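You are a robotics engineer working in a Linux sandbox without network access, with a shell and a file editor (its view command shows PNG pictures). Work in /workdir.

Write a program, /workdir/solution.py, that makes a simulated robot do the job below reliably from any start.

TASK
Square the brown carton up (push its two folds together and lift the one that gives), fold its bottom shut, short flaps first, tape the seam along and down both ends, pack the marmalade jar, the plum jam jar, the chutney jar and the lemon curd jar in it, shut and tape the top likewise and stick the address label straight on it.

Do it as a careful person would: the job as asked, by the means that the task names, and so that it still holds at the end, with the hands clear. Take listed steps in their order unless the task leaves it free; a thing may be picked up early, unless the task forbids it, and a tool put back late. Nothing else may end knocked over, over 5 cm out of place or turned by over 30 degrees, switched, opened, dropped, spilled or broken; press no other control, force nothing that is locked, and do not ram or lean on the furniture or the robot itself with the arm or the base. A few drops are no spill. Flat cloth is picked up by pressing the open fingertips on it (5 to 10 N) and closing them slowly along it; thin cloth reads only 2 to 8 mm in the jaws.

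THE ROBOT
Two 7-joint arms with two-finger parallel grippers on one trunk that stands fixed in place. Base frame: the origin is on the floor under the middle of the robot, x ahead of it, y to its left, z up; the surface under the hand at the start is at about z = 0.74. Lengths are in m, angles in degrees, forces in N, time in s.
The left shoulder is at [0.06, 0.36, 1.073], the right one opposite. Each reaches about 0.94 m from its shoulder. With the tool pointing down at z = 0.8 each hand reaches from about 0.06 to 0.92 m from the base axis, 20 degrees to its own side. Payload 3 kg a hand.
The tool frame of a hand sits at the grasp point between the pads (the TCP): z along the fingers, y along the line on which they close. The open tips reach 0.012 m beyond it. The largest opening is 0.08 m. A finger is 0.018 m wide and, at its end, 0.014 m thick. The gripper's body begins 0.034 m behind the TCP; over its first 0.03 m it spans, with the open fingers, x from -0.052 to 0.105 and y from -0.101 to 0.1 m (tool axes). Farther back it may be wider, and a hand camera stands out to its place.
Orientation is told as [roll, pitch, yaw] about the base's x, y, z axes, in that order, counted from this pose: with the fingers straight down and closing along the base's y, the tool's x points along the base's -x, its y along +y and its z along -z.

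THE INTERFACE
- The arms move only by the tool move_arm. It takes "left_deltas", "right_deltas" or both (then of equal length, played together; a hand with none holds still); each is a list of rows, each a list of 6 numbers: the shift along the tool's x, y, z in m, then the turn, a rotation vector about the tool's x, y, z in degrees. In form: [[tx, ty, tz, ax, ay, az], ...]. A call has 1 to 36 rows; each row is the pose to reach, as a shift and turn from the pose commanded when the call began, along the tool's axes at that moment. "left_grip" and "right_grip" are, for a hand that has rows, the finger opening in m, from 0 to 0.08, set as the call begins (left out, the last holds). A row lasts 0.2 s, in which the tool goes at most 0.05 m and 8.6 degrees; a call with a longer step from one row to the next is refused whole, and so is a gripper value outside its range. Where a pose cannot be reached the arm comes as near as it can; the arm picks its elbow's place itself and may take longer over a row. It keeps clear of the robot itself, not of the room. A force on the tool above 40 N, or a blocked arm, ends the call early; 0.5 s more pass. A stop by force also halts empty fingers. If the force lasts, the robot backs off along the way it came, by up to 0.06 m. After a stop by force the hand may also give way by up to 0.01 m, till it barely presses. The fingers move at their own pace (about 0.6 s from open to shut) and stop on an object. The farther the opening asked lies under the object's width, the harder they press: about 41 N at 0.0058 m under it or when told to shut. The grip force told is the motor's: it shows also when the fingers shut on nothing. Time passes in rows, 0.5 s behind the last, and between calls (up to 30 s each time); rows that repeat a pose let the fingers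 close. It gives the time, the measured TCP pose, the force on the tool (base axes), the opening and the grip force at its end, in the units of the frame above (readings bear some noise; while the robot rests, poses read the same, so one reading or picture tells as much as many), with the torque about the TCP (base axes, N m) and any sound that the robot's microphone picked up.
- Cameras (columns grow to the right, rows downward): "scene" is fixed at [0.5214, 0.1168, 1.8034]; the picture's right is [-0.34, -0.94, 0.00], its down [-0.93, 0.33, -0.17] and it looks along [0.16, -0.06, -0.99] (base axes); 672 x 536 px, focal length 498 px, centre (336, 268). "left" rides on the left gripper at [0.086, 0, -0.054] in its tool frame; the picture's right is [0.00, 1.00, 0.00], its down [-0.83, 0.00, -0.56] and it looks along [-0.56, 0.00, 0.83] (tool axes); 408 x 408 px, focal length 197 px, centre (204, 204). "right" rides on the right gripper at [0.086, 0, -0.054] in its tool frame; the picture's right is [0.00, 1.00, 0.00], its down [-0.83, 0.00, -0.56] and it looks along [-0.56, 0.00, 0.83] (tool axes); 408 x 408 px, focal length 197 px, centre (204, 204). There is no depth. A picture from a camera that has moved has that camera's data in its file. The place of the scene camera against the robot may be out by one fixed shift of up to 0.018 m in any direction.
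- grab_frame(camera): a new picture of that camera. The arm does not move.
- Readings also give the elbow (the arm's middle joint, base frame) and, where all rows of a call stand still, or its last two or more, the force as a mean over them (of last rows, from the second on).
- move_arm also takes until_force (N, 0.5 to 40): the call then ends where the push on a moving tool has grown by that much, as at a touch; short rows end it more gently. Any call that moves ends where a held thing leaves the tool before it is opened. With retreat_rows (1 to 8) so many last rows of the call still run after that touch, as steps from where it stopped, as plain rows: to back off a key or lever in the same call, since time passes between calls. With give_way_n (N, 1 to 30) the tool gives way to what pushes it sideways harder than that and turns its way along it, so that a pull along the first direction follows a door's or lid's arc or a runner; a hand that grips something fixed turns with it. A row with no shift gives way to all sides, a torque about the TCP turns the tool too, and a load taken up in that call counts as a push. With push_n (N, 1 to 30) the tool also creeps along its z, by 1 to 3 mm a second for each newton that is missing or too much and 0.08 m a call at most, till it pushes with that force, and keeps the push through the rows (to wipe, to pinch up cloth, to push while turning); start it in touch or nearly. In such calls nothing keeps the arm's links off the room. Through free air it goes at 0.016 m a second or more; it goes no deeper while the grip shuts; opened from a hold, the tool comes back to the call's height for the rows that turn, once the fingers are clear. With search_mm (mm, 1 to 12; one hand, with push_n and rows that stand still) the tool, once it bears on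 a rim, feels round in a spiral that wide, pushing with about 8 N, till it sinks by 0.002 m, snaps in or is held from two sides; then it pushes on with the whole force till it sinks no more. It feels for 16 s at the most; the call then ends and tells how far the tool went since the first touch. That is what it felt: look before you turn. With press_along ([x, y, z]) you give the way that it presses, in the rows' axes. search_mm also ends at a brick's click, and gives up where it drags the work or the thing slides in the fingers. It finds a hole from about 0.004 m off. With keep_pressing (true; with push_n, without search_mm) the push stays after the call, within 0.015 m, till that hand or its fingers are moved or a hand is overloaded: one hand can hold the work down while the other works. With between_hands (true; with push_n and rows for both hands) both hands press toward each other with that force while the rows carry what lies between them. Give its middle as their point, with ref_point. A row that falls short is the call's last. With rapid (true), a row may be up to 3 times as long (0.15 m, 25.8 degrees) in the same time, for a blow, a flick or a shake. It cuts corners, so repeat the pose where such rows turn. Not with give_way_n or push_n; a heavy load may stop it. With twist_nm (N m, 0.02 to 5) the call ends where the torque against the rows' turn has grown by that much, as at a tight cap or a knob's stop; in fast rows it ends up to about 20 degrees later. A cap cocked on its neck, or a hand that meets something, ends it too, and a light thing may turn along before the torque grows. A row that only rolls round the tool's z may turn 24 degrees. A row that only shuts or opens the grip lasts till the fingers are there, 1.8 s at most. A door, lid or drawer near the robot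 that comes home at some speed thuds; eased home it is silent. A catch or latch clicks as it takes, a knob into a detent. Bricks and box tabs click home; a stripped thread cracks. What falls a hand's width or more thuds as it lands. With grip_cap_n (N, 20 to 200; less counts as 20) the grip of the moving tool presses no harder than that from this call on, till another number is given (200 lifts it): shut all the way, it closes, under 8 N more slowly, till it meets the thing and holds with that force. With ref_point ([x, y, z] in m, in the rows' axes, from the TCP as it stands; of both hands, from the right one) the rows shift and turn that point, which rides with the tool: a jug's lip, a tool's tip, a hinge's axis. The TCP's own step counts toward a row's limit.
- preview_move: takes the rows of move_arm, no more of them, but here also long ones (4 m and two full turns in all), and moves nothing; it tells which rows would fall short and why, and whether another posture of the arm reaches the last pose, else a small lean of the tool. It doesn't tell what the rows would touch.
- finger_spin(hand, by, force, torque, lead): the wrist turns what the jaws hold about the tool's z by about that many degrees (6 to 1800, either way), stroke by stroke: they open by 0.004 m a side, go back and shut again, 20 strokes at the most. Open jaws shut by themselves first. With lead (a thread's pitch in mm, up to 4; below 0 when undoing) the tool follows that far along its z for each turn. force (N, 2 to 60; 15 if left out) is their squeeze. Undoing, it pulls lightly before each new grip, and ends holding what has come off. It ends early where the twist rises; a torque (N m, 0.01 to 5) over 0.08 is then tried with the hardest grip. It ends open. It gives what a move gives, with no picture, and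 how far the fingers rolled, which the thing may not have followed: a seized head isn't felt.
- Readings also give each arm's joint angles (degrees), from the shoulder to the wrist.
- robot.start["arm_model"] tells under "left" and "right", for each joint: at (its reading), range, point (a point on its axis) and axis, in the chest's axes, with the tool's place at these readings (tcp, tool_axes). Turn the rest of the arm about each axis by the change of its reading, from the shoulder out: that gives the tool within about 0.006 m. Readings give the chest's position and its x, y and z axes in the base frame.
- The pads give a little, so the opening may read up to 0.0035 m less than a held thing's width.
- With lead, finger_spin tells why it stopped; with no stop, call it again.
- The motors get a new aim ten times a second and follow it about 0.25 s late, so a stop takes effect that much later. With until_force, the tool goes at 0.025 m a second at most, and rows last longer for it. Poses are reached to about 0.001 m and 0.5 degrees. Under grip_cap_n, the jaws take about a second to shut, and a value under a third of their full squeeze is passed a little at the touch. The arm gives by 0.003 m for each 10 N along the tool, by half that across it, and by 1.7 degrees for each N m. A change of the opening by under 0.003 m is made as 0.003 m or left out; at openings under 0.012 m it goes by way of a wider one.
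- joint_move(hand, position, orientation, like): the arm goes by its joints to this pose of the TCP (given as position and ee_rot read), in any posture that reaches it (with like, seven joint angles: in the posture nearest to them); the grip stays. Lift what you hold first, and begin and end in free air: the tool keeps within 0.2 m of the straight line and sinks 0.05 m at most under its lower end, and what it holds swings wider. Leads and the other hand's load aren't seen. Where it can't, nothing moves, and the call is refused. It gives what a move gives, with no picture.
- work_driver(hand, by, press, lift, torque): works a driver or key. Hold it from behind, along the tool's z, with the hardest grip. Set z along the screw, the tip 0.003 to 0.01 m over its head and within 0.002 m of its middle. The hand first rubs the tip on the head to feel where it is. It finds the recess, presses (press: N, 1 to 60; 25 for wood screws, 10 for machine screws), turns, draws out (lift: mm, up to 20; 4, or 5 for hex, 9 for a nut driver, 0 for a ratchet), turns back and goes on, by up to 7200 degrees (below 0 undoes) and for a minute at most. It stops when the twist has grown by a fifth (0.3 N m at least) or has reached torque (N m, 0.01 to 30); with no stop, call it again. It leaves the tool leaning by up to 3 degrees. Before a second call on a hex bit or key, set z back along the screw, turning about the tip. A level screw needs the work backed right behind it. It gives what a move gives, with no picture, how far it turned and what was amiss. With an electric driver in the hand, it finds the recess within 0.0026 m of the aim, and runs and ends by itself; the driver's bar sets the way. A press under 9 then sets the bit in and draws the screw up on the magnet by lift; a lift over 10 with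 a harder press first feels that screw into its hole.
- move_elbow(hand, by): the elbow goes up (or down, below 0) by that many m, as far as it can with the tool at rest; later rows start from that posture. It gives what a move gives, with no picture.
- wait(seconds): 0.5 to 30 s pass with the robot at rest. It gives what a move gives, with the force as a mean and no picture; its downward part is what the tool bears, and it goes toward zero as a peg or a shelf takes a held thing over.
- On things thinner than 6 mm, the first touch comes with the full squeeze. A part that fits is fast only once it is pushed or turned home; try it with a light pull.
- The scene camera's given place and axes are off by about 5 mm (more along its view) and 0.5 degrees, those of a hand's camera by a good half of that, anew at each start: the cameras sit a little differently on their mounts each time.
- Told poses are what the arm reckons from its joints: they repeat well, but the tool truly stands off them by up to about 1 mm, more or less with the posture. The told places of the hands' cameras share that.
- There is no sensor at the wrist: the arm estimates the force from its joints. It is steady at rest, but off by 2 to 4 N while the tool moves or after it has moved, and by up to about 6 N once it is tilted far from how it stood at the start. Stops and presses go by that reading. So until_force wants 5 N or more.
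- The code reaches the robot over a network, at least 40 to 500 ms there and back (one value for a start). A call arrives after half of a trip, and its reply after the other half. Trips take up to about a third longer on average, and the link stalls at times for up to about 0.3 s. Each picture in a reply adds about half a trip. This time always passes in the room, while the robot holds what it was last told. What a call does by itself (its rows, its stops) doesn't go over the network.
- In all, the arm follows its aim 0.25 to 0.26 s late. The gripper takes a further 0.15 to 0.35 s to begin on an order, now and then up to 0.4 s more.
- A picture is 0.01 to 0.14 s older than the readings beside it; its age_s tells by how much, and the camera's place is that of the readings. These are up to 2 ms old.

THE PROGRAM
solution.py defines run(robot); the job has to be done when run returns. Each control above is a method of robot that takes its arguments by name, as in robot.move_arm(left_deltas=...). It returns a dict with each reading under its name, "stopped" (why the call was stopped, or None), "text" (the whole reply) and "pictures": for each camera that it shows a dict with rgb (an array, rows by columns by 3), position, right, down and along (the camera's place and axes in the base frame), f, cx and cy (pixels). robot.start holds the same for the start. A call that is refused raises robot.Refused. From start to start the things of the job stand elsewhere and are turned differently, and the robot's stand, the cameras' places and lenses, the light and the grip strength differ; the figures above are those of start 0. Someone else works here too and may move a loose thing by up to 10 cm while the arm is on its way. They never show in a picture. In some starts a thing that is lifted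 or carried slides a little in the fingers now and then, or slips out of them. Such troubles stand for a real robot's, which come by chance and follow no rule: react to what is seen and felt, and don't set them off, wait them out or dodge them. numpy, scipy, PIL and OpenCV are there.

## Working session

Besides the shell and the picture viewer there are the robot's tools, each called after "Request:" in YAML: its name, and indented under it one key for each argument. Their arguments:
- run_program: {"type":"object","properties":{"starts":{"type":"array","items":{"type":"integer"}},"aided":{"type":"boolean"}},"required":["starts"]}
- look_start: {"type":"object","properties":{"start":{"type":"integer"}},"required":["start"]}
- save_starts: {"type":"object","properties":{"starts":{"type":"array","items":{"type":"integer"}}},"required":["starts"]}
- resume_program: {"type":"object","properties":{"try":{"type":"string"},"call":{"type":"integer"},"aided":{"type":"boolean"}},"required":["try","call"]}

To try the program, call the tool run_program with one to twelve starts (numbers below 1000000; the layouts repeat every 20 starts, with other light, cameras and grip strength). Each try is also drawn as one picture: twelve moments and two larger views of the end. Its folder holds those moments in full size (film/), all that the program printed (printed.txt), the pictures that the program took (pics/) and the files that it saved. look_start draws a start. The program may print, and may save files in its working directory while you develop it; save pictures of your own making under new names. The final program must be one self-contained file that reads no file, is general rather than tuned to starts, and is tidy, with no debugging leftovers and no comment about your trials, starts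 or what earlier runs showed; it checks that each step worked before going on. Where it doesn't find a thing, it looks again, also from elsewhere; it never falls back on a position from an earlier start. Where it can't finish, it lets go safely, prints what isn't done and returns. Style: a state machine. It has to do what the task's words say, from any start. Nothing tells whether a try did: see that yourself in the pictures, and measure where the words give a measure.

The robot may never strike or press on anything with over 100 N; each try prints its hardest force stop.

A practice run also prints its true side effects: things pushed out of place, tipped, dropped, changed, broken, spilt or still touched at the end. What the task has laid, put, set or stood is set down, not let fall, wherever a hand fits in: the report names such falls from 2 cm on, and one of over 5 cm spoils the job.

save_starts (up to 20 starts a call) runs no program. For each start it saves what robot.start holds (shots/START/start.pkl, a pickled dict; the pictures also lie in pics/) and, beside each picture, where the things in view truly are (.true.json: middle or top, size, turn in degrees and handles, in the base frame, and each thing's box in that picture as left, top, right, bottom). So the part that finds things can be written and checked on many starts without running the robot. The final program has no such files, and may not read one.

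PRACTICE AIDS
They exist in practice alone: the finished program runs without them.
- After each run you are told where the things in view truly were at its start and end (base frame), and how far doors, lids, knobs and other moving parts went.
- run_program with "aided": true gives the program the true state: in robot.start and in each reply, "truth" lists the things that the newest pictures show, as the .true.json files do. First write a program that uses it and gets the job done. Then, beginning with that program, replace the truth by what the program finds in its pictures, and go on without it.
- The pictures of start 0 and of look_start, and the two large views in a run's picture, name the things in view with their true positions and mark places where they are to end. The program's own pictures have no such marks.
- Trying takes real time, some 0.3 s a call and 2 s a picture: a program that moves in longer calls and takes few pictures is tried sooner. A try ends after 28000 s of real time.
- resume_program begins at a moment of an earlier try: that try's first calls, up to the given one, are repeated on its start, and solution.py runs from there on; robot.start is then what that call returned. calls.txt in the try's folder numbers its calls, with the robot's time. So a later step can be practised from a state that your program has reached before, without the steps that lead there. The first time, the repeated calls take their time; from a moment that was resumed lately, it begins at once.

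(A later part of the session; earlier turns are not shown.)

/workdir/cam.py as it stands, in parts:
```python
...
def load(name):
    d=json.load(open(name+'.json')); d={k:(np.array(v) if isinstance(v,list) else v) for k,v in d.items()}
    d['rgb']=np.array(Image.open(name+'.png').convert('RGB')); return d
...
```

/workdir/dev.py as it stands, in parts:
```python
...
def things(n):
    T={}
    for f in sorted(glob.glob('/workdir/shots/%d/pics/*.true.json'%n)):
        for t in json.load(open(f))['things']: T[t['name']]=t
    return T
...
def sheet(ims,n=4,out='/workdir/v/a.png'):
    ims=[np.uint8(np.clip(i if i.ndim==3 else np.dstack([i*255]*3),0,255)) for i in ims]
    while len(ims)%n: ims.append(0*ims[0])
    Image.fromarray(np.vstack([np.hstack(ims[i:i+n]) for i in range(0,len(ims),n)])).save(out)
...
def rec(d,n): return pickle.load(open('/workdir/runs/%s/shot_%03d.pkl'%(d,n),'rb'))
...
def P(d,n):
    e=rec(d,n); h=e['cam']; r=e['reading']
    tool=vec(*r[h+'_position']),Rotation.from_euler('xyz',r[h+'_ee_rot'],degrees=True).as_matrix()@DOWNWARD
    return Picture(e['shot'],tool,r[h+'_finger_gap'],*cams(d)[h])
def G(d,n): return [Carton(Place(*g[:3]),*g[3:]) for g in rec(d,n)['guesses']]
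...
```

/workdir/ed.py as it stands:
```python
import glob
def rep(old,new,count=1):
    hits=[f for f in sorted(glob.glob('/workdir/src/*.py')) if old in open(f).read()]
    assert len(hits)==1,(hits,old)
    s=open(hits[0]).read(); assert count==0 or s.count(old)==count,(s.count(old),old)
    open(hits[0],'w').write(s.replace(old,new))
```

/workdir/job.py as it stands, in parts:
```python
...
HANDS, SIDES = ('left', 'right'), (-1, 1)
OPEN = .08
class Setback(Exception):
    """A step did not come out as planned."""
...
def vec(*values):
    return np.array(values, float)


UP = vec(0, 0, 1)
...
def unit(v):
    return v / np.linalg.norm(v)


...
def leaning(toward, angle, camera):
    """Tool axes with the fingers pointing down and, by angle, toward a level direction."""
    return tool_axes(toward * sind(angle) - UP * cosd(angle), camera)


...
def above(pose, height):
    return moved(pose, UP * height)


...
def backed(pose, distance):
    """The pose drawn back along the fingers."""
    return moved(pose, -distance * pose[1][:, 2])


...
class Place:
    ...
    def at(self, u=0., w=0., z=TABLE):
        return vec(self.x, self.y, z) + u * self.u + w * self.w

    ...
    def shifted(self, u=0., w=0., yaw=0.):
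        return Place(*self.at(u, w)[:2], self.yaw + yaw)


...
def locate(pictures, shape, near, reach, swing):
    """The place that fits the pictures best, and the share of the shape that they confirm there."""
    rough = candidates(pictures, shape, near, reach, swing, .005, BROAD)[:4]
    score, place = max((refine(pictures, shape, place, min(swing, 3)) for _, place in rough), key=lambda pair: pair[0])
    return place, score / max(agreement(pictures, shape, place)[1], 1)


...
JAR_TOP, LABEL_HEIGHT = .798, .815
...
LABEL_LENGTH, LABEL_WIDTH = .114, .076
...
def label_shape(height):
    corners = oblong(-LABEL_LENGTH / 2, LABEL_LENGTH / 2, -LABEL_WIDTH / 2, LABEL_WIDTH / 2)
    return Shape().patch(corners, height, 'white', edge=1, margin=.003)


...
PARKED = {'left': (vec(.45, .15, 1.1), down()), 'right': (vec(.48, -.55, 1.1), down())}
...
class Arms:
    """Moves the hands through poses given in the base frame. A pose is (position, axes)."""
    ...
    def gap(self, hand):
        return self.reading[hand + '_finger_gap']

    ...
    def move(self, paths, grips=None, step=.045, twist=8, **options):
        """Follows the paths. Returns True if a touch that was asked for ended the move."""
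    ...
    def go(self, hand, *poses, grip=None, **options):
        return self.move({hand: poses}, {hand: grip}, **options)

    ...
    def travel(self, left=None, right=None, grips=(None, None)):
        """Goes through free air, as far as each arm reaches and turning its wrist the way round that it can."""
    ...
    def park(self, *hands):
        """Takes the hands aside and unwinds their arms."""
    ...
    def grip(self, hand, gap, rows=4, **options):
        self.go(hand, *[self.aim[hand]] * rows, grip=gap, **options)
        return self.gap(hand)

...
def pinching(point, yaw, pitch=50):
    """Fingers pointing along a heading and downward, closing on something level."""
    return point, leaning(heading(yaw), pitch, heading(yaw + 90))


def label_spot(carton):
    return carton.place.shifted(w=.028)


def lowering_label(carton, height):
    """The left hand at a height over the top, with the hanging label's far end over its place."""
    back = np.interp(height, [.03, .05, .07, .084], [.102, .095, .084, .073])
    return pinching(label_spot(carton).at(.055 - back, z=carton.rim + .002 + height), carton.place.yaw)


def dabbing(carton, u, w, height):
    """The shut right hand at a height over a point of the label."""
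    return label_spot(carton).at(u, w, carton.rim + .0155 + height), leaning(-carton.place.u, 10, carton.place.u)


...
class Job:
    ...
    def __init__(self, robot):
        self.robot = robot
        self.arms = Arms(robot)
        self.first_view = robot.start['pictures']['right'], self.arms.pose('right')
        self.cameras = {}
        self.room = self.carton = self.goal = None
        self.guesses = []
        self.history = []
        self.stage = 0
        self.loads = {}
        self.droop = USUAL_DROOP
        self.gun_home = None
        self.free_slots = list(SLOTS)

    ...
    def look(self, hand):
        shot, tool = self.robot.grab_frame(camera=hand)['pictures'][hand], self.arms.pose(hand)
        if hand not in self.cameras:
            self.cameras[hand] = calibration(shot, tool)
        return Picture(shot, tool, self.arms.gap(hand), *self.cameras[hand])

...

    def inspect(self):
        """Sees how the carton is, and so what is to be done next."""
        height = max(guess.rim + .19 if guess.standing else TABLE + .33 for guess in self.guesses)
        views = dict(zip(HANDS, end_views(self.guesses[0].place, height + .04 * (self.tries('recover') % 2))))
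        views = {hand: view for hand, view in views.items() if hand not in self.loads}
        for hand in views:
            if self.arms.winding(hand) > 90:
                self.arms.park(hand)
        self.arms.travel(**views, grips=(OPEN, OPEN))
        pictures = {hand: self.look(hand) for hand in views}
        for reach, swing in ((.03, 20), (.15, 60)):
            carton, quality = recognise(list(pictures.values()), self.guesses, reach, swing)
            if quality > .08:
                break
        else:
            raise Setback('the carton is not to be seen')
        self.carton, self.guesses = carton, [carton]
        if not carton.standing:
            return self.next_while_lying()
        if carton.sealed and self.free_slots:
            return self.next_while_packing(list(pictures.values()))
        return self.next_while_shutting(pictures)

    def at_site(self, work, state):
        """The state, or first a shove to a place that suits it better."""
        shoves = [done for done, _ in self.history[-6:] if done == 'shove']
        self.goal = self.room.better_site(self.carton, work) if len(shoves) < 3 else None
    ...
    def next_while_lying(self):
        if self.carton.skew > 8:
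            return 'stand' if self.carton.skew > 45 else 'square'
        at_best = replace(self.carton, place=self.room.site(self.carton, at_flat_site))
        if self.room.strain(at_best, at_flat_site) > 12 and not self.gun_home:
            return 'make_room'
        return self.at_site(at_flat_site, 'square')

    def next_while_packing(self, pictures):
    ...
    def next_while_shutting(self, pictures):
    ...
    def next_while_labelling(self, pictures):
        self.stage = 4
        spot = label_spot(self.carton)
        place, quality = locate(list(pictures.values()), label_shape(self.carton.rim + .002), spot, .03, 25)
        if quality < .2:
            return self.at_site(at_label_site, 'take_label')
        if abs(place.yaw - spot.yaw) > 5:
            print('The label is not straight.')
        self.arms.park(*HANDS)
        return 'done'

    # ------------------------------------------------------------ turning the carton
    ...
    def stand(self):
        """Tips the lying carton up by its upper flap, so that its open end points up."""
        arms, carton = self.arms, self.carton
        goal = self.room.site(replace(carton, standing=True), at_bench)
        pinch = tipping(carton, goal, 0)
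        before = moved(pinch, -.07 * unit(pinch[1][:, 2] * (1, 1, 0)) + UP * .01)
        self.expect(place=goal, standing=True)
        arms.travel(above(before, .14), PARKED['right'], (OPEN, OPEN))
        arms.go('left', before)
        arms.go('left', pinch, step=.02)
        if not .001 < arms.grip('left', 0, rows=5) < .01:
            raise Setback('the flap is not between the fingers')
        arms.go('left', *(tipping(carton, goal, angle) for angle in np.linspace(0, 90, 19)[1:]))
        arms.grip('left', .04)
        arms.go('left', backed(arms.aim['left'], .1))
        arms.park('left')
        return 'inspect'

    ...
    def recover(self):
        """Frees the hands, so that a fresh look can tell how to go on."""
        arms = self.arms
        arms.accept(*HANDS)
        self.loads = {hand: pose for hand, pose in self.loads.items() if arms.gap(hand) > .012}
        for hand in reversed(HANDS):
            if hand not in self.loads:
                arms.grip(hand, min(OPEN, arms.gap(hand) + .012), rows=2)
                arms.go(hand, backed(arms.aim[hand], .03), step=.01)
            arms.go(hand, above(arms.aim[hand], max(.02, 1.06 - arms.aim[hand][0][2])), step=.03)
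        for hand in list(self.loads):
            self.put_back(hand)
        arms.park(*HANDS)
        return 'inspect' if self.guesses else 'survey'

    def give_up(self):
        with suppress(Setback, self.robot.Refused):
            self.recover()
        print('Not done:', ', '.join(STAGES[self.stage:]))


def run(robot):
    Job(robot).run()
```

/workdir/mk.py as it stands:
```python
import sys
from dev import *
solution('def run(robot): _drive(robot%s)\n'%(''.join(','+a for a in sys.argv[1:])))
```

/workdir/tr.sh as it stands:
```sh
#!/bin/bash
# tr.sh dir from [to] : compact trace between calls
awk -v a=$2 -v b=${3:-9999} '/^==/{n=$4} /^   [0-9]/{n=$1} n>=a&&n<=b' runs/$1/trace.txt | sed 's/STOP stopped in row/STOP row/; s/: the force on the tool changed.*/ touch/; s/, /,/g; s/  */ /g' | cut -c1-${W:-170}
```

View /workdir/v/a.png

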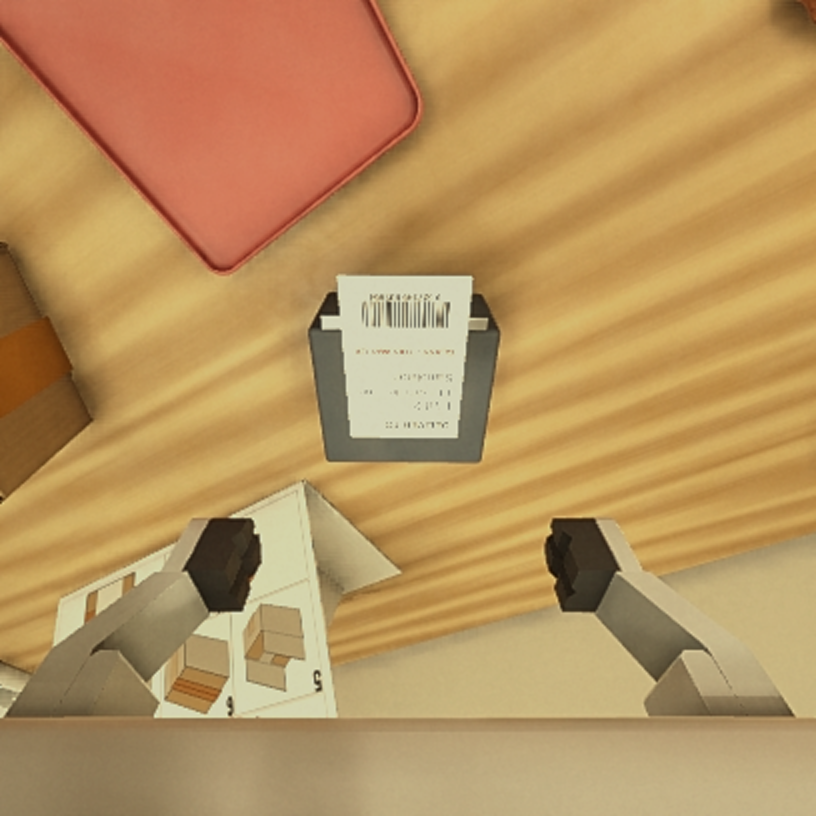

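```bash
cd /workdir && python3 - <<'E'
from ed import rep
rep("""        pinch = backed(pinching(label.at(.017 - LABEL_LENGTH / 2, z=LABEL_HEIGHT + .001), label.yaw), .012)
        arms.go('left', above(backed(pinch, .06), .1), backed(pinch, .04), grip=.04)
        arms.go('left', pinch, step=.012)
        arms.grip('left', 0)
""","""        pinch = backed(pinching(label.at(.018 - LABEL_LENGTH / 2, z=LABEL_HEIGHT + .008), label.yaw), .012)
        arms.go('left', above(backed(pinch, .06), .1), above(backed(pinch, .04), -.008), grip=.04)
        arms.go('left', above(pinch, -.008), pinch, step=.012)
        arms.grip('left', 0)
        self.look('left')
""")
rep("""        arms.go('left', above(backed(pinch, .08), .14), step=.02)
""","""        arms.go('left', above(backed(pinch, .08), .14), step=.02)
        self.look('left')
""")
E
python3 mk.py setbacks=0 "resume=('061_start3',316)"
```

```text
(no output)
```

Request:
resume_program:
  try: "061_start3"
  call: 316
  aided: true

```text
start 3: the program ran to its end; ended at 1172 s after 160 calls; force stops 0; side effects: none; picture: runs/062_start3/film.png
truly, at the start (base frame, m): brown carton middle [0.536, -0.194, 0.742], turned -95.0 degrees; marmalade jar middle [0.429, 0.154, 0.771], turned -98.0 degrees; brown carton inside top [0.491, -0.19, 0.818], turned -95.0 degrees; plum jam jar middle [0.434, 0.073, 0.771], turned -89.0 degrees; chutney jar middle [0.511, 0.159, 0.771], turned -80.0 degrees; lemon curd jar middle [0.516, 0.078, 0.771], turned -71.0 degrees; address label middle [0.663, 0.131, 0.815], turned -120.0 degrees; brown carton left top flap middle [0.623, -0.171, 0.748], turned to 0.0 degrees (shut 90.0, open 0.0); brown carton front top flap middle [0.624, -0.202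, 0.742], turned to 0.0 degrees (shut 90.0, open 0.0); brown carton left wall middle [0.538, -0.164, 0.748], turned to 2.0 degrees (shut 90.0, open 0.0); brown carton back top flap middle [0.612, -0.351, 0.751], turned to 0.0 degrees (shut 90.0, open 0.0); brown carton left bottom flap middle [0.454, -0.157, 0.748], turned to 0.0 degrees (shut 90.0, open 0.0); brown carton back wall middle [0.523, -0.344, 0.751], turned to 178.0 degrees (shut 90.0, open 0.0); brown carton front bottom flap middle [0.447, -0.187, 0.742], turned to 0.0 degrees (shut 90.0, open 0.0); carton leaflet middle [0.863, -0.251, 0.873], turned -88.0 degrees; brown carton back bottom flap middle [0.435, -0.336, 0.751], turned to 0.0 degrees (shut 90.0, open 0.0)
truly, at the end (base frame, m): brown carton middle [0.409, -0.167, 0.792], turned 47.0 degrees; address label middle [0.444, -0.198, 0.845], turned -46.0 degrees; red tape gun middle [0.557, -0.56, 0.769], turned 10.0 degrees; red tray middle [0.472, 0.116, 0.746], turned -86.0 degrees; brown carton left top flap middle [0.419, -0.268, 0.839], turned to 90.0 degrees (shut 90.0, open 0.0); brown carton back top flap middle [0.495, -0.244, 0.843], turned to 90.2 degrees (shut 90.0, open 0.0); label feeder middle [0.686, 0.118, 0.777], turned -120.0 degrees; brown carton left wall middle [0.393, -0.296, 0.792], turned to 88.8 degrees (shut 90.0, open 0.0); brown carton back wall middle [0.523, -0.27, 0.792], turned to 91.2 degrees (shut 90.0, open 0.0); brown carton right top flap middle [0.514, -0.169, 0.839], turned to 90.0 degrees (shut 90.0, open 0.0); brown carton front top flap middle [0.437, -0.193, 0.843], turned to 90.3 degrees (shut 90.0, open 0.0); brown carton right wall middle [0.54, -0.141, 0.792], turned to 88.8 degrees (shut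 90.0, open 0.0)
truly, parts that move: brown carton left top flap turns from 90 (shut) to 0 (open) degrees: 0 at the start, 0 to 116.8 on the way, 90 at the end; brown carton front top flap turns from 90 (shut) to 0 (open) degrees: 0 at the start, -73.1 to 90.3 on the way, 90.3 at the end; brown carton left wall turns from 90 (shut) to 0 (open) degrees: 2 at the start, 2 to 89 on the way, 88.8 at the end; brown carton back top flap turns from 90 (shut) to 0 (open) degrees: 0 at the start, -84.1 to 90.3 on the way, 90.2 at the end; brown carton left bottom flap turns from 90 (shut) to 0 (open) degrees: 0 at the start, 0 to 89.8 on the way, 89.7 at the end; brown carton back wall turns from 90 (shut) to 0 (open) degrees: 178 at the start, 91 to 178 on the way, 91.2 at the end; brown carton front bottom flap turns from 90 (shut) to 0 (open) degrees: 0 at the start, 0 to 90.2 on the way, 90 at the end; brown carton back bottom flap turns from 90 (shut) to 0 (open) degrees: 0 at the start, 0 to 90.2 on the way, 90 at the end
Not done: stick the label on
survey shove square stand fold_short fold_long hold_down take_gun lay_tape turn_round hold_down lay_tape return_gun shove tumble survey stand spread_long spread_short spread_long pack survey pack pack pack fold_short survey shut_top take_gun lay_tape turn_round hold_down lay_tape return_gun survey take_label stick_label hold_down take_gun lay_tape turn_round turn_round turn_round turn_round turn_round turn_round turn_round turn_round turn_round turn_round
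```

```bash
cd /workdir && W=200 ./tr.sh 062_start3 316 352
```

```text
== take_label call 316 t745
 317 t746.1 m L [0.591,0.171,1.031] F[-0.7,-1.4,0.5] g0.0796 q[-25,7,45,118,-6,57,-5] R [0.486,-0.55,1.101] F[-0.6,1.5,0.5] g0.0800 q[-14,-15,-9,130,-3,66,-22] 
 318 t747.3 m L [0.635,0.147,0.981] F[0.4,0.6,0.0] g0.0796 q[-20,23,44,110,-19,56,4] 
 . locate (0.6636 0.1306 -30.1) q0.54 0.3s
 320 t752.0 m L [0.593,0.17,0.85] F[0.8,-0.3,0.4] g0.0396 q[-51,50,61,128,-157,20,17] 
 321 t753.8 m L [0.62,0.155,0.832] F[-0.9,-0.7,-2.0] g0.0396 q[-45,54,57,121,-155,20,15] 
 322 t755.8 m L [0.622,0.154,0.837] F[5.5,-4.2,10.9] g0.0006 q[-46,55,58,121,-157,20,16] 
 324 t758.1 m L [0.6,0.166,0.871] F[1.2,-0.8,-3.1] g0.0003 q[-51,48,62,127,-153,18,16] 
 325 t760.5 m L [0.568,0.186,1.024] F[0.6,-1.2,-3.1] g0.0003 q[-76,20,86,131,-137,-3,19] 
== stick_label call 326 t760
 327 t765.5 m L [0.514,-0.216,1.026] F[-0.2,0.4,-0.3] g0.0003 q[-10,84,91,87,-43,59,-148] R [0.436,-0.34,0.959] F[0.0,0.5,0.9] g0.0800 q[8,-22,-8,161,9,36,-63] 
 328 t766.6 m L [0.514,-0.215,0.966] F[0.8,-0.4,1.3] g0.0003 q[-11,85,85,88,-42,54,-152] 
 330 t768.4 m L [0.514,-0.215,0.934] F[0.4,-0.9,1.8] g0.0003 q[-10,84,81,89,-39,51,-155] R [0.436,-0.339,0.96] F[0.0,0.5,0.9] g0.0000 q[8,-22,-8,161,9,36,-63] 
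 331 t771.5 m L [0.529,-0.191,0.876] F[-0.7,-4.2,1.2] g0.0003 q[-12,86,75,89,-36,48,-162] 
 332 t773.3 m R [0.484,-0.264,0.874] F[0.4,-0.5,0.4] g0.0000 q[17,2,-4,153,22,20,-63] 
 333 t775.5 m R [0.484,-0.264,0.859] F[-0.9,-0.6,0.4] g0.0000 q[17,5,-3,153,24,18,-66] STOP row 7 (right hand) touch
 334 t777.3 m L [0.529,-0.191,0.876] F[0.5,-1.3,0.2] g0.0123 q[-12,85,75,89,-36,48,-162] 
 335 t780.3 m L [0.556,-0.149,0.906] F[-0.4,-1.2,-0.2] g0.0123 q[-17,83,78,90,-34,53,-163] 
 336 t781.9 m L [0.6,-0.082,1.026] F[-0.2,-1.1,0.4] g0.0123 q[-24,76,86,88,-28,66,-163] 
 337 t782.9 m R [0.484,-0.264,0.874] F[-1.2,-0.7,-1.8] g0.0000 q[17,2,-3,153,22,20,-63] 
 338 t784.0 m R [0.504,-0.23,0.874] F[-0.8,-1.7,1.0] g0.0000 q[19,5,-2,149,20,19,-58] 
 339 t786.2 m R [0.504,-0.23,0.859] F[-0.6,-0.6,1.8] g0.0000 q[18,8,-1,149,23,17,-61] STOP row 7 (right hand) touch
 340 t787.2 m R [0.504,-0.23,0.873] F[0.1,-0.2,-0.2] g0.0000 q[19,5,-2,149,20,19,-59] 
 341 t788.4 m R [0.512,-0.186,0.873] F[-0.7,-1.2,-0.3] g0.0000 q[22,8,0,146,18,19,-51] 
 342 t790.6 m R [0.512,-0.187,0.859] F[-0.2,-0.4,1.8] g0.0000 q[21,10,1,146,19,17,-53] STOP row 7 (right hand) touch
 343 t791.5 m R [0.511,-0.187,0.874] F[-0.2,0.3,-0.8] g0.0000 q[22,8,0,146,18,19,-52] 
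 344 t792.7 m R [0.541,-0.206,0.873] F[-0.7,0.0,0.7] g0.0000 q[19,11,-1,141,18,21,-55] 
 345 t795.0 m R [0.541,-0.206,0.859] F[-1.0,-0.4,1.2] g0.0000 q[19,13,0,141,19,19,-56] STOP row 8 (right hand) touch
 346 t796.3 m R [0.541,-0.207,0.959] F[-0.7,1.4,-0.5] g0.0000 q[19,-1,-2,140,12,34,-49] 
== inspect call 346 t796
 347 t800.6 m L [0.548,-0.113,1.032] F[-0.8,-0.7,-0.1] g0.0800 q[2,37,54,88,-31,71,-62] R [0.416,-0.316,1.033] F[0.4,0.6,-0.3] g0.0800 q[11,-31,-4,155,-3,56,-48] 
 . recognise (0.4804 -0.2152 -119.9) standing sealed skew 90 flaps [90,90,90,90,'T',1,-1] q0.189
 true {'bottom_c': [0.4795,-0.2155,0.746],'bottom': [None,None,90,90],'top_c': [0.4795,-0.2155,0.843],'yaw': -119.9,'top': [90,90,90,90],'skew': 89} 0.4s
 . taped (-1,False) 0.0s
 . taped (1,False) 0.0s
== hold_down call 349 t801
 350 t805.4 m L [0.518,-0.15,0.979] F[0.5,0.4,0.5] g0.0700 q[-9,48,64,99,-19,50,-66] R [0.482,-0.55,1.1] F[-0.4,0.9,0.0] g0.0800 q[-9,-16,-14,132,-5,64,-21] 
 351 t807.3 m L [0.518,-0.15,0.924] F[-0.2,0.1,-0.2] g0.0700 q[-7,52,60,100,-22,45,-66] 
 352 t808.9 m L [0.518,-0.15,0.885] F[0.7,0.3,0.6] g0.0700 q[-5,54,57,100,-23,42,-67] 
```

```bash
cd /workdir && python3 - <<'E'
from dev import *
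import glob
ns=sorted(int(f[-7:-4]) for f in glob.glob('runs/062_start3/shot_*.pkl'))[:6]
print(ns)
sheet([P('062_start3',n).rgb for n in ns[1:]],3)
E
```

```text
[319, 323, 326, 329, 348, 349]
```

View /workdir/v/a.png

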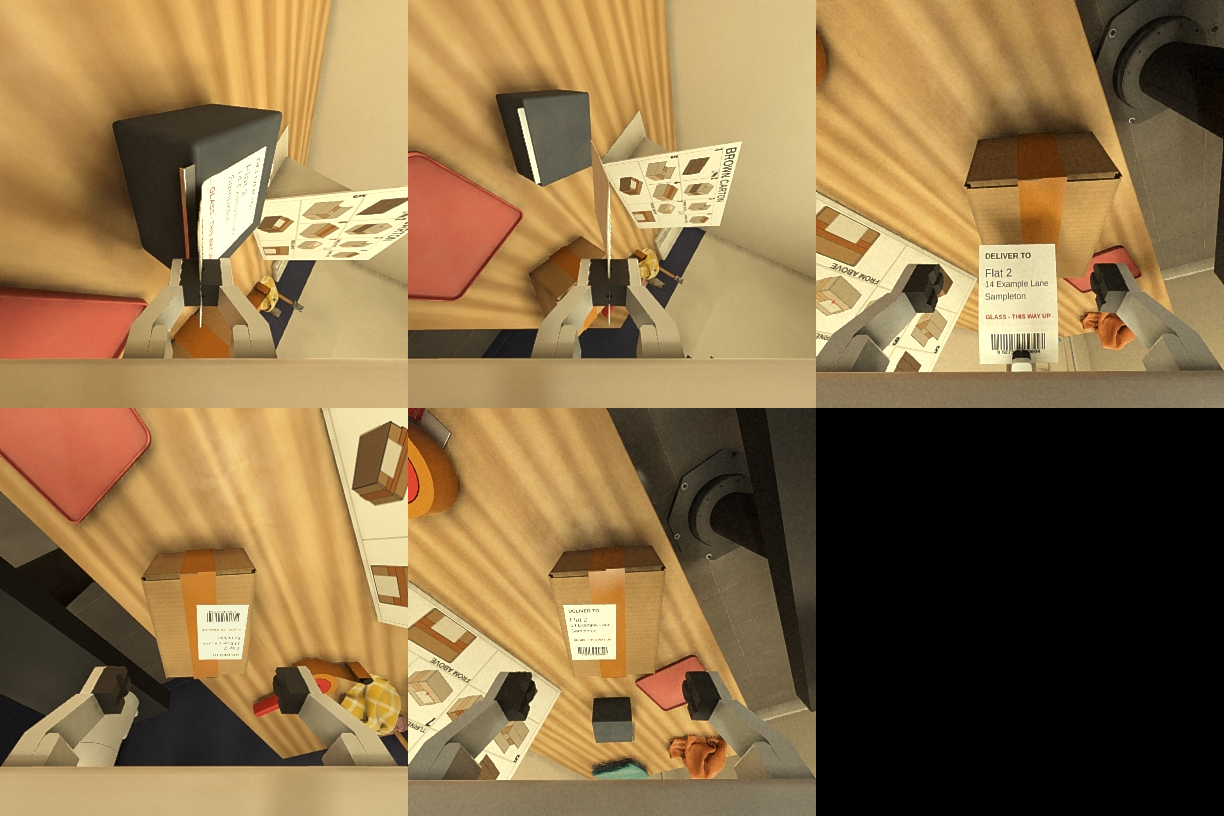

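```bash
cd /workdir && ls -t v | head -40; grep -l -i leaflet v/* 2>/dev/null | head; python3 - <<'E'
import json,glob
for f in sorted(glob.glob('/workdir/shots/3/pics/*.true.json')):
    d=json.load(open(f)); print(f,[k for k in d]); 
    for t in d['things']:
        if 'carton' not in t['name'] or 'inside' in t['name']: print('  ',{k:v for k,v in t.items() if k!='box'})
E
```

```text
a.png
room19.pkl
room18.pkl
room17.pkl
room16.pkl
room15.pkl
room14.pkl
room13.pkl
room12.pkl
room11.pkl
room10.pkl
room9.pkl
room8.pkl
room7.pkl
room6.pkl
room5.pkl
room4.pkl
room3.pkl
room2.pkl
room1.pkl
room0.pkl
1.png
2.png
b.png
v/room0.pkl
v/room1.pkl
v/room10.pkl
v/room11.pkl
v/room12.pkl
v/room13.pkl
v/room14.pkl
v/room15.pkl
v/room16.pkl
v/room17.pkl
/workdir/shots/3/pics/000_left.true.json ['time_s', 'things']
   {'name': 'marmalade jar', 'centre': [0.429, 0.154, 0.771], 'size': [0.047, 0.047, 0.054], 'yaw': -98.0, 'tilt': 0, 'foot_top_z': [0.744, 0.798]}
   {'name': 'brown carton inside', 'top': [0.491, -0.19, 0.818], 'size': [0.198, 0.138], 'yaw': -95.0}
   {'name': 'plum jam jar', 'centre': [0.434, 0.073, 0.771], 'size': [0.047, 0.047, 0.054], 'yaw': -89.0, 'tilt': 0, 'foot_top_z': [0.744, 0.798]}
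   {'name': 'chutney jar', 'centre': [0.511, 0.159, 0.771], 'size': [0.047, 0.047, 0.054], 'yaw': -80.0, 'tilt': 0, 'foot_top_z': [0.744, 0.798]}
   {'name': 'lemon curd jar', 'centre': [0.516, 0.078, 0.771], 'size': [0.047, 0.047, 0.054], 'yaw': -71.0, 'tilt': 0, 'foot_top_z': [0.744, 0.798]}
   {'name': 'address label', 'centre': [0.663, 0.131, 0.815], 'size': [0.076, 0.114, 0.0], 'yaw': -120.0, 'tilt': 0, 'foot_top_z': [0.814, 0.816]}
/workdir/shots/3/pics/000_right.true.json ['time_s', 'things']
   {'name': 'marmalade jar', 'centre': [0.429, 0.154, 0.771], 'size': [0.047, 0.047, 0.054], 'yaw': -98.0, 'tilt': 0, 'foot_top_z': [0.744, 0.798]}
   {'name': 'brown carton inside', 'top': [0.491, -0.19, 0.818], 'size': [0.198, 0.138], 'yaw': -95.0}
   {'name': 'plum jam jar', 'centre': [0.434, 0.073, 0.771], 'size': [0.047, 0.047, 0.054], 'yaw': -89.0, 'tilt': 0, 'foot_top_z': [0.744, 0.798]}
   {'name': 'chutney jar', 'centre': [0.511, 0.159, 0.771], 'size': [0.047, 0.047, 0.054], 'yaw': -80.0, 'tilt': 0, 'foot_top_z': [0.744, 0.798]}
   {'name': 'lemon curd jar', 'centre': [0.516, 0.078, 0.771], 'size': [0.047, 0.047, 0.054], 'yaw': -71.0, 'tilt': 0, 'foot_top_z': [0.744, 0.798]}
   {'name': 'address label', 'centre': [0.663, 0.131, 0.815], 'size': [0.076, 0.114, 0.0], 'yaw': -120.0, 'tilt': 0, 'foot_top_z': [0.814, 0.816]}
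/workdir/shots/3/pics/000_scene.true.json ['time_s', 'things']
   {'name': 'marmalade jar', 'centre': [0.429, 0.154, 0.771], 'size': [0.047, 0.047, 0.054], 'yaw': -98.0, 'tilt': 0, 'foot_top_z': [0.744, 0.798]}
   {'name': 'brown carton inside', 'top': [0.491, -0.19, 0.818], 'size': [0.198, 0.138], 'yaw': -95.0}
   {'name': 'plum jam jar', 'centre': [0.434, 0.073, 0.771], 'size': [0.047, 0.047, 0.054], 'yaw': -89.0, 'tilt': 0, 'foot_top_z': [0.744, 0.798]}
   {'name': 'chutney jar', 'centre': [0.511, 0.159, 0.771], 'size': [0.047, 0.047, 0.054], 'yaw': -80.0, 'tilt': 0, 'foot_top_z': [0.744, 0.798]}
   {'name': 'lemon curd jar', 'centre': [0.516, 0.078, 0.771], 'size': [0.047, 0.047, 0.054], 'yaw': -71.0, 'tilt': 0, 'foot_top_z': [0.744, 0.798]}
   {'name': 'address label', 'centre': [0.663, 0.131, 0.815], 'size': [0.076, 0.114, 0.0], 'yaw': -120.0, 'tilt': 0, 'foot_top_z': [0.814, 0.816]}
```

```bash
cd /workdir && for d in runs/00[1-5]*; do echo $d $(ls $d/pics/*.png | wc -l); grep -c -i leaflet $d/solution.py; done; python3 - <<'E'
import json,glob,numpy as np
best=[]
for f in glob.glob('/workdir/runs/0[0-2]*/pics/*.true.json'):
    try: d=json.load(open(f))
    except: continue
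    for t in d['things']:
        if 'leaflet' in t['name'] and 'box' in t:
            b=t['box']; 
            if 'scene' not in f: best.append(((min(b[2],408)-max(b[0],0))*(min(b[3],408)-max(b[1],0)),f,b))
print(sorted(best)[-6:])
E
```

```text
runs/002_start6 11
0
runs/003_start6 9
0
runs/004_start5 12
0
runs/005_start5 12
0
[]
```

```bash
cd /workdir && python3 - <<'E'
from dev import *
import pickle
T=things(3); print(T.get('carton leaflet'))
open('solution.py','w').write(open('job.py').read()+'''
def run(robot):
    a=Arms(robot); c=vec(.863,-.251,.873); n=unit(vec(-.8,0,.6))
    a.travel(PARKED['left'],PARKED['right'])
    for i,(dy,dz) in enumerate(((-.12,-.07),(0,-.07),(.06,.06))):
        axes=leaning(vec(1,0,0),19,vec(-1,0,0)); t=c+vec(.75*dz,dy,dz)
        eye=t+n*.16
        a.go('right',(eye-axes@vec(.086,0,-.054)+UP*.0,axes)); robot.grab_frame(camera='right')
''')
E
```

```text
{'name': 'carton leaflet', 'centre': [0.863, -0.251, 0.873], 'size': [0.42, 0.193, 0.265], 'yaw': -88.0, 'tilt': 0, 'foot_top_z': [0.74, 1.005], 'box': [285, 8, 522, 173]}
```

Request:
run_program:
  starts: [3]

```text
start 3: the program ran to its end; ended at 10 s after 7 calls; force stops 0; side effects: none; picture: runs/063_start3/film.png
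truly, at the start (base frame, m): brown carton middle [0.536, -0.194, 0.742], turned -95.0 degrees; marmalade jar middle [0.429, 0.154, 0.771], turned -98.0 degrees; brown carton inside top [0.491, -0.19, 0.818], turned -95.0 degrees; plum jam jar middle [0.434, 0.073, 0.771], turned -89.0 degrees; chutney jar middle [0.511, 0.159, 0.771], turned -80.0 degrees; lemon curd jar middle [0.516, 0.078, 0.771], turned -71.0 degrees; address label middle [0.663, 0.131, 0.815], turned -120.0 degrees; brown carton left top flap middle [0.623, -0.171, 0.748], turned to 0.0 degrees (shut 90.0, open 0.0); brown carton front top flap middle [0.624, -0.202, 0.742], turned to 0.0 degrees (shut 90.0, open 0.0); brown carton left wall middle [0.538, -0.164, 0.748], turned to 2.0 degrees (shut 90.0, open 0.0); brown carton back top flap middle [0.612, -0.351, 0.751], turned to 0.0 degrees (shut 90.0, open 0.0); brown carton left bottom flap middle [0.454, -0.157, 0.748], turned to 0.0 degrees (shut 90.0, open 0.0); brown carton back wall middle [0.523, -0.344, 0.751], turned to 178.0 degrees (shut 90.0, open 0.0); brown carton front bottom flap middle [0.447, -0.187, 0.742], turned to 0.0 degrees (shut 90.0, open 0.0); carton leaflet middle [0.863, -0.251, 0.873], turned -88.0 degrees; brown carton back bottom flap middle [0.435, -0.336, 0.751], turned to 0.0 degrees (shut 90.0, open 0.0)
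truly, at the end (base frame, m): brown carton middle [0.536, -0.194, 0.742], turned -95.0 degrees; marmalade jar middle [0.429, 0.154, 0.771], turned -98.0 degrees; brown carton inside top [0.491, -0.19, 0.818], turned -95.0 degrees; plum jam jar middle [0.434, 0.073, 0.771], turned -89.0 degrees; chutney jar middle [0.511, 0.159, 0.771], turned -80.0 degrees; lemon curd jar middle [0.516, 0.078, 0.771], turned -71.0 degrees; address label middle [0.663, 0.131, 0.815], turned -120.0 degrees; carton leaflet middle [0.863, -0.251, 0.873], turned -88.0 degrees; red tray middle [0.472, 0.116, 0.746], turned -86.0 degrees; brown carton left top flap middle [0.623, -0.171, 0.748], turned to 0.0 degrees (shut 90.0, open 0.0); brown carton front top flap middle [0.624, -0.202, 0.742], turned to 0.0 degrees (shut 90.0, open 0.0); label feeder middle [0.686, 0.118, 0.777], turned -120.0 degrees; brown carton back top flap middle [0.612, -0.351, 0.751], turned to 0.0 degrees (shut 90.0, open 0.0); brown carton left wall middle [0.538, -0.164, 0.748], turned to 2.0 degrees (shut 90.0, open 0.0)
truly, parts that move: brown carton left top flap turns from 90 (shut) to 0 (open) degrees: 0 at the start, 0 to 0 on the way, 0 at the end; brown carton front top flap turns from 90 (shut) to 0 (open) degrees: 0 at the start, 0 to 0 on the way, 0 at the end; brown carton left wall turns from 90 (shut) to 0 (open) degrees: 2 at the start, 2 to 2 on the way, 2 at the end; brown carton back top flap turns from 90 (shut) to 0 (open) degrees: 0 at the start, 0 to 0 on the way, 0 at the end; brown carton left bottom flap turns from 90 (shut) to 0 (open) degrees: 0 at the start, 0 to 0 on the way, 0 at the end; brown carton back wall turns from 90 (shut) to 0 (open) degrees: 178 at the start, 178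 to 178 on the way, 178 at the end; brown carton front bottom flap turns from 90 (shut) to 0 (open) degrees: 0 at the start, 0 to 0 on the way, 0 at the end; brown carton back bottom flap turns from 90 (shut) to 0 (open) degrees: 0 at the start, 0 to 0 on the way, 0 at the end
```

```bash
cd /workdir && python3 - <<'E'
from dev import *
import glob
fs=sorted(f for f in glob.glob('runs/063_start3/pics/*right.png') if '000' not in f); print(fs)
sheet([cv2.resize(np.array(Image.open(f).convert('RGB'))[:380],None,fx=1.5,fy=1.5,interpolation=cv2.INTER_CUBIC) for f in fs[-3:]],3)
E
```

```text
['runs/063_start3/pics/004_right.png', 'runs/063_start3/pics/006_right.png', 'runs/063_start3/pics/008_right.png']
```

View /workdir/v/a.png

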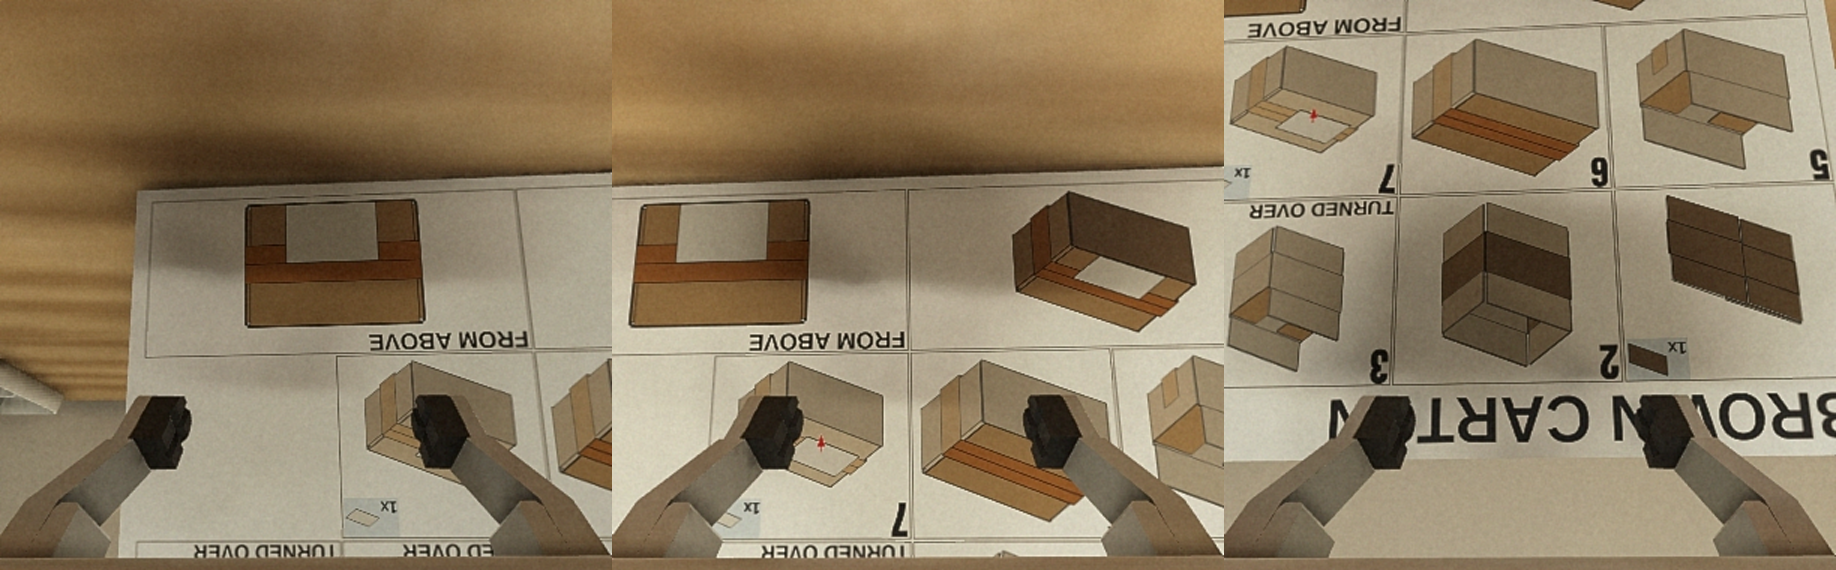

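```bash
cd /workdir && python3 - <<'E'
from dev import *
for n in (323,326,329,348,349):
    e=rec('062_start3',n); T=e['truth']
    print(n,T.get('address label'),T.get('brown carton back top flap',{}).get('axis'))
c=G('062_start3',348)[0]; print(c)
ps=[P('062_start3',n) for n in (348,349)]
print(locate(ps,label_shape(c.rim+.002),label_spot(c),.03,25), label_spot(c))
E
W=200 ./tr.sh 062_start3 300 316 | head -5; W=200 ./tr.sh 061_start3 296 316 | grep -v '^ [0-9]'
```

```text
323 {'name': 'address label', 'centre': [0.666, 0.13, 0.827], 'size': [0.076, 0.114, 0.0], 'yaw': -120.0, 'tilt': 0, 'foot_top_z': [0.815, 0.839]} [0.5, 0.86, 0.0]
326 {'name': 'address label', 'centre': [0.6, 0.169, 0.982], 'size': [0.076, 0.114, 0.0], 'yaw': -120.0, 'tilt': 52, 'foot_top_z': [0.939, 1.025]} None
329 {'name': 'address label', 'centre': [0.496, -0.247, 0.925], 'size': [0.076, 0.114, 0.0], 'yaw': 147.0, 'tilt': 50, 'foot_top_z': [0.883, 0.967]} [0.5, 0.86, 0.0]
348 {'name': 'address label', 'centre': [0.505, -0.231, 0.845], 'size': [0.076, 0.114, 0.0], 'yaw': 147.0, 'tilt': 0, 'foot_top_z': [0.844, 0.846]} [0.5, 0.87, 0.0]
349 {'name': 'address label', 'centre': [0.505, -0.231, 0.845], 'size': [0.076, 0.114, 0.0], 'yaw': 147.0, 'tilt': 0, 'foot_top_z': [0.844, 0.846]} [0.5, 0.87, 0.0]
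Carton(place=Place(x=np.float64(0.4809999999999999), y=np.float64(-0.2145999999999999), yaw=np.float64(-123.22842098268995)), standing=True, sealed=True, skew=90, flaps=(90, 90, 90, 90), tape=(1, -1))
(Place(x=np.float64(0.5060217927276013), y=np.float64(-0.23034339028459097), yaw=np.float64(-122.48176191890592)), np.float64(0.5041482543945313)) Place(x=np.float64(0.5044217927276012), y=np.float64(-0.22994339028459096), yaw=np.float64(-123.22842098268995))
== take_label call 316 t745
== inspect call 304 t725
 . recognise (0.4814 -0.2136 -123.6) standing sealed skew 90 flaps [90,90,90,90,'T',1,-1] q0.247
 true {'bottom_c': [0.4805,-0.2155,0.746],'bottom': [None,None,90,90],'top_c': [0.4805,-0.216,0.843],'yaw': -123.2,'top': [90,90,90,90],'skew': 89} 0.2s
 . taped (-1,True) 0.0s
== return_gun call 306 t727
== inspect call 313 t742
 . recognise (0.4810 -0.2146 -123.2) standing sealed skew 90 flaps [90,90,90,90,'T',1,-1] q0.236
 true {'bottom_c': [0.4805,-0.2155,0.746],'bottom': [None,None,90,90],'top_c': [0.4805,-0.216,0.843],'yaw': -123.2,'top': [90,90,90,90],'skew': 89} 0.5s
 . taped (-1,True) 0.0s
 . taped (1,True) 0.0s
 . locate (0.5368 -0.1961 -123.7) q0.05 0.0s
== take_label call 316 t745
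```

```bash
cd /workdir && cat runs/05[6-9]*/trace.txt runs/06*/trace.txt | grep -o ' g-\?0.000[0-9]' | sort | uniq -c; grep -h -B3 -A3 "left the tool\|leaves the tool\|slipped" runs/05*/trace.txt | cut -c1-330 | head -20
```

```text
    222  g0.0000
      6  g0.0003
      1  g0.0006
  . recognise (0.4762 -0.2136 -103.6) standing skew 88 flaps [50, 49, 74, 50] q0.167
       true {'bottom_c': [0.477, -0.215, 0.917], 'yaw': -103.3, 'bottom': [90, 90, 90, 90], 'top': [None, None, None, 1], 'skew': 87} 2.2s
== return_gun call 206 t418
   207 t423.4 m R [0.489, -0.549, 1.039] F[-1.0, -0.9, 1.7] g0.0000 q[12, -25, -39, 153, -5, 24, -27] heard: thud STOP stopped in row 12 (right hand): the held thing left the tool; the commanded pose is now the measured one
  SETBACK stopped in row 12 (right hand): the held thing left the tool; the commanded pose is now the measured one
== recover call 207 t423
--
   143 t358.8 m L [0.431, -0.095, 0.923] F[0.3, -2.1, 1.1] g0.0800 q[-30, 56, 75, 136, -161, 42, 34] 
   144 t360.3 m L [0.477, -0.148, 0.913] F[-0.8, -0.3, -0.7] g0.0800 q[-19, 60, 70, 122, -159, 38, 31] 
   145 t362.9 m L [0.477, -0.148, 0.915] F[-1.0, -0.9, 2.9] g0.0065 q[-19, 60, 70, 122, -161, 39, 31] 
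   146 t367.8 m L [0.575, -0.214, 0.912] F[1.2, 0.0, 3.9] g0.0000 q[4, 71, 67, 72, -45, 61, -57] STOP stopped in row 18 (left hand): the held thing left the tool; the commanded pose is now the measured one
  SETBACK stopped in row 18 (left hand): the held thing left the tool; the commanded pose is now the measured one
== recover call 146 t368
```

```bash
cd /workdir && nproc && free -g | head -2 && python3 - <<'E'
from ed import rep
rep("""        arms.grip('left', 0)
        self.look('left')
        arms.go('left', above(backed(pinch, .03), .02), step=.008)
        arms.go('left', above(backed(pinch, .08), .14), step=.02)
        self.look('left')
        return 'stick_label'
""","""        arms.grip('left', 0)
        arms.go('left', above(backed(pinch, .03), .02), step=.008)
        arms.go('left', above(backed(pinch, .08), .14), step=.02)
        if not 0 < arms.gap('left') < .002:
            raise Setback('the label is not between the fingers')
        self.has_label = True
        return 'stick_label'
""")
rep("""        arms, carton = self.arms, self.carton
        u = carton.place.u
        arms.travel(lowering_label(carton, .18), dabbing(carton, .13, 0, .1), (None, OPEN))
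        arms.go('left', lowering_label(carton, .12))
        self.look('right')
        arms.move({'left': [lowering_label(carton, .088)], 'right': [arms.aim['right']]}, {'right': 0}, step=.015)
        arms.go('left', *(lowering_label(carton, height) for height in (.07, .05, .03)), step=.006)
""","""        self.find_carton(['right'])
        arms, carton = self.arms, self.carton
        u = carton.place.u
        arms.travel(lowering_label(carton, .18), dabbing(carton, .13, 0, .1), (None, 0))
        arms.go('left', lowering_label(carton, .12))
        self.has_label = False
        arms.go('left', lowering_label(carton, .088), step=.015)
        arms.go('left', *(lowering_label(carton, height) for height in (.07, .05, .03)), step=.006)
""")
rep("""    def inspect(self):
        \"\"\"Sees how the carton is, and so what is to be done next.\"\"\"
        height =""","""    def find_carton(self, hands):
        \"\"\"Looks at the carton from beyond its ends and takes the guess that came true. Gives the pictures.\"\"\"
        height =""")
rep("""        views = {hand: view for hand, view in views.items() if hand not in self.loads}
""","""        views = {hand: views[hand] for hand in hands}
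""")
rep("""            if quality > .08:
                break
        else:
            raise Setback('the carton is not to be seen')
        self.carton, self.guesses = carton, [carton]
        if not carton.standing:
            return self.next_while_lying()
        if carton.sealed and self.free_slots:
            return self.next_while_packing(list(pictures.values()))
        return self.next_while_shutting(pictures)
""","""            if quality > .08:
                self.carton, self.guesses = carton, [carton]
                return pictures
        raise Setback('the carton is not to be seen')

    def inspect(self):
        \"\"\"Sees how the carton is, and so what is to be done next.\"\"\"
        pictures = self.find_carton([hand for hand in HANDS if hand not in self.loads])
        if not self.carton.standing:
            return self.next_while_lying()
        if self.carton.sealed and self.free_slots:
            return self.next_while_packing(list(pictures.values()))
        return self.next_while_shutting(pictures) if self.stage < 4 else self.next_while_labelling(pictures)
""")
rep("""        self.loads = {}
        self.droop""","""        self.loads = {}
        self.has_label = False
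        self.droop""")
rep("""        for hand in reversed(HANDS):
            if hand not in self.loads:
""","""        self.has_label &= arms.gap('left') > 0
        for hand in reversed(HANDS):
            if hand not in self.loads and not (hand == 'left' and self.has_label):
""")
rep("""        arms.park(*HANDS)
        return 'inspect' if self.guesses else 'survey'
""","""        arms.park(*HANDS)
        return 'stick_label' if self.has_label else 'inspect' if self.guesses else 'survey'
""")
rep("""    def give_up(self):
        with suppress(Setback, self.robot.Refused):
            self.recover()
""","""    def give_up(self):
        with suppress(Setback, self.robot.Refused):
            self.recover()
            if self.has_label:
                self.arms.go('left', pinching(self.room.label.at(-.1, z=LABEL_HEIGHT + .09), self.room.label.yaw))
                self.arms.grip('left', OPEN)
                self.arms.park('left')
""")
rep("return carton.place.shifted(w=.028)","return carton.place.shifted(w=.03)")
E
python3 mk.py setbacks=4
```

```text
2
               total        used        free      shared  buff/cache   available
Mem:               3           0           3           0           0           3
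```

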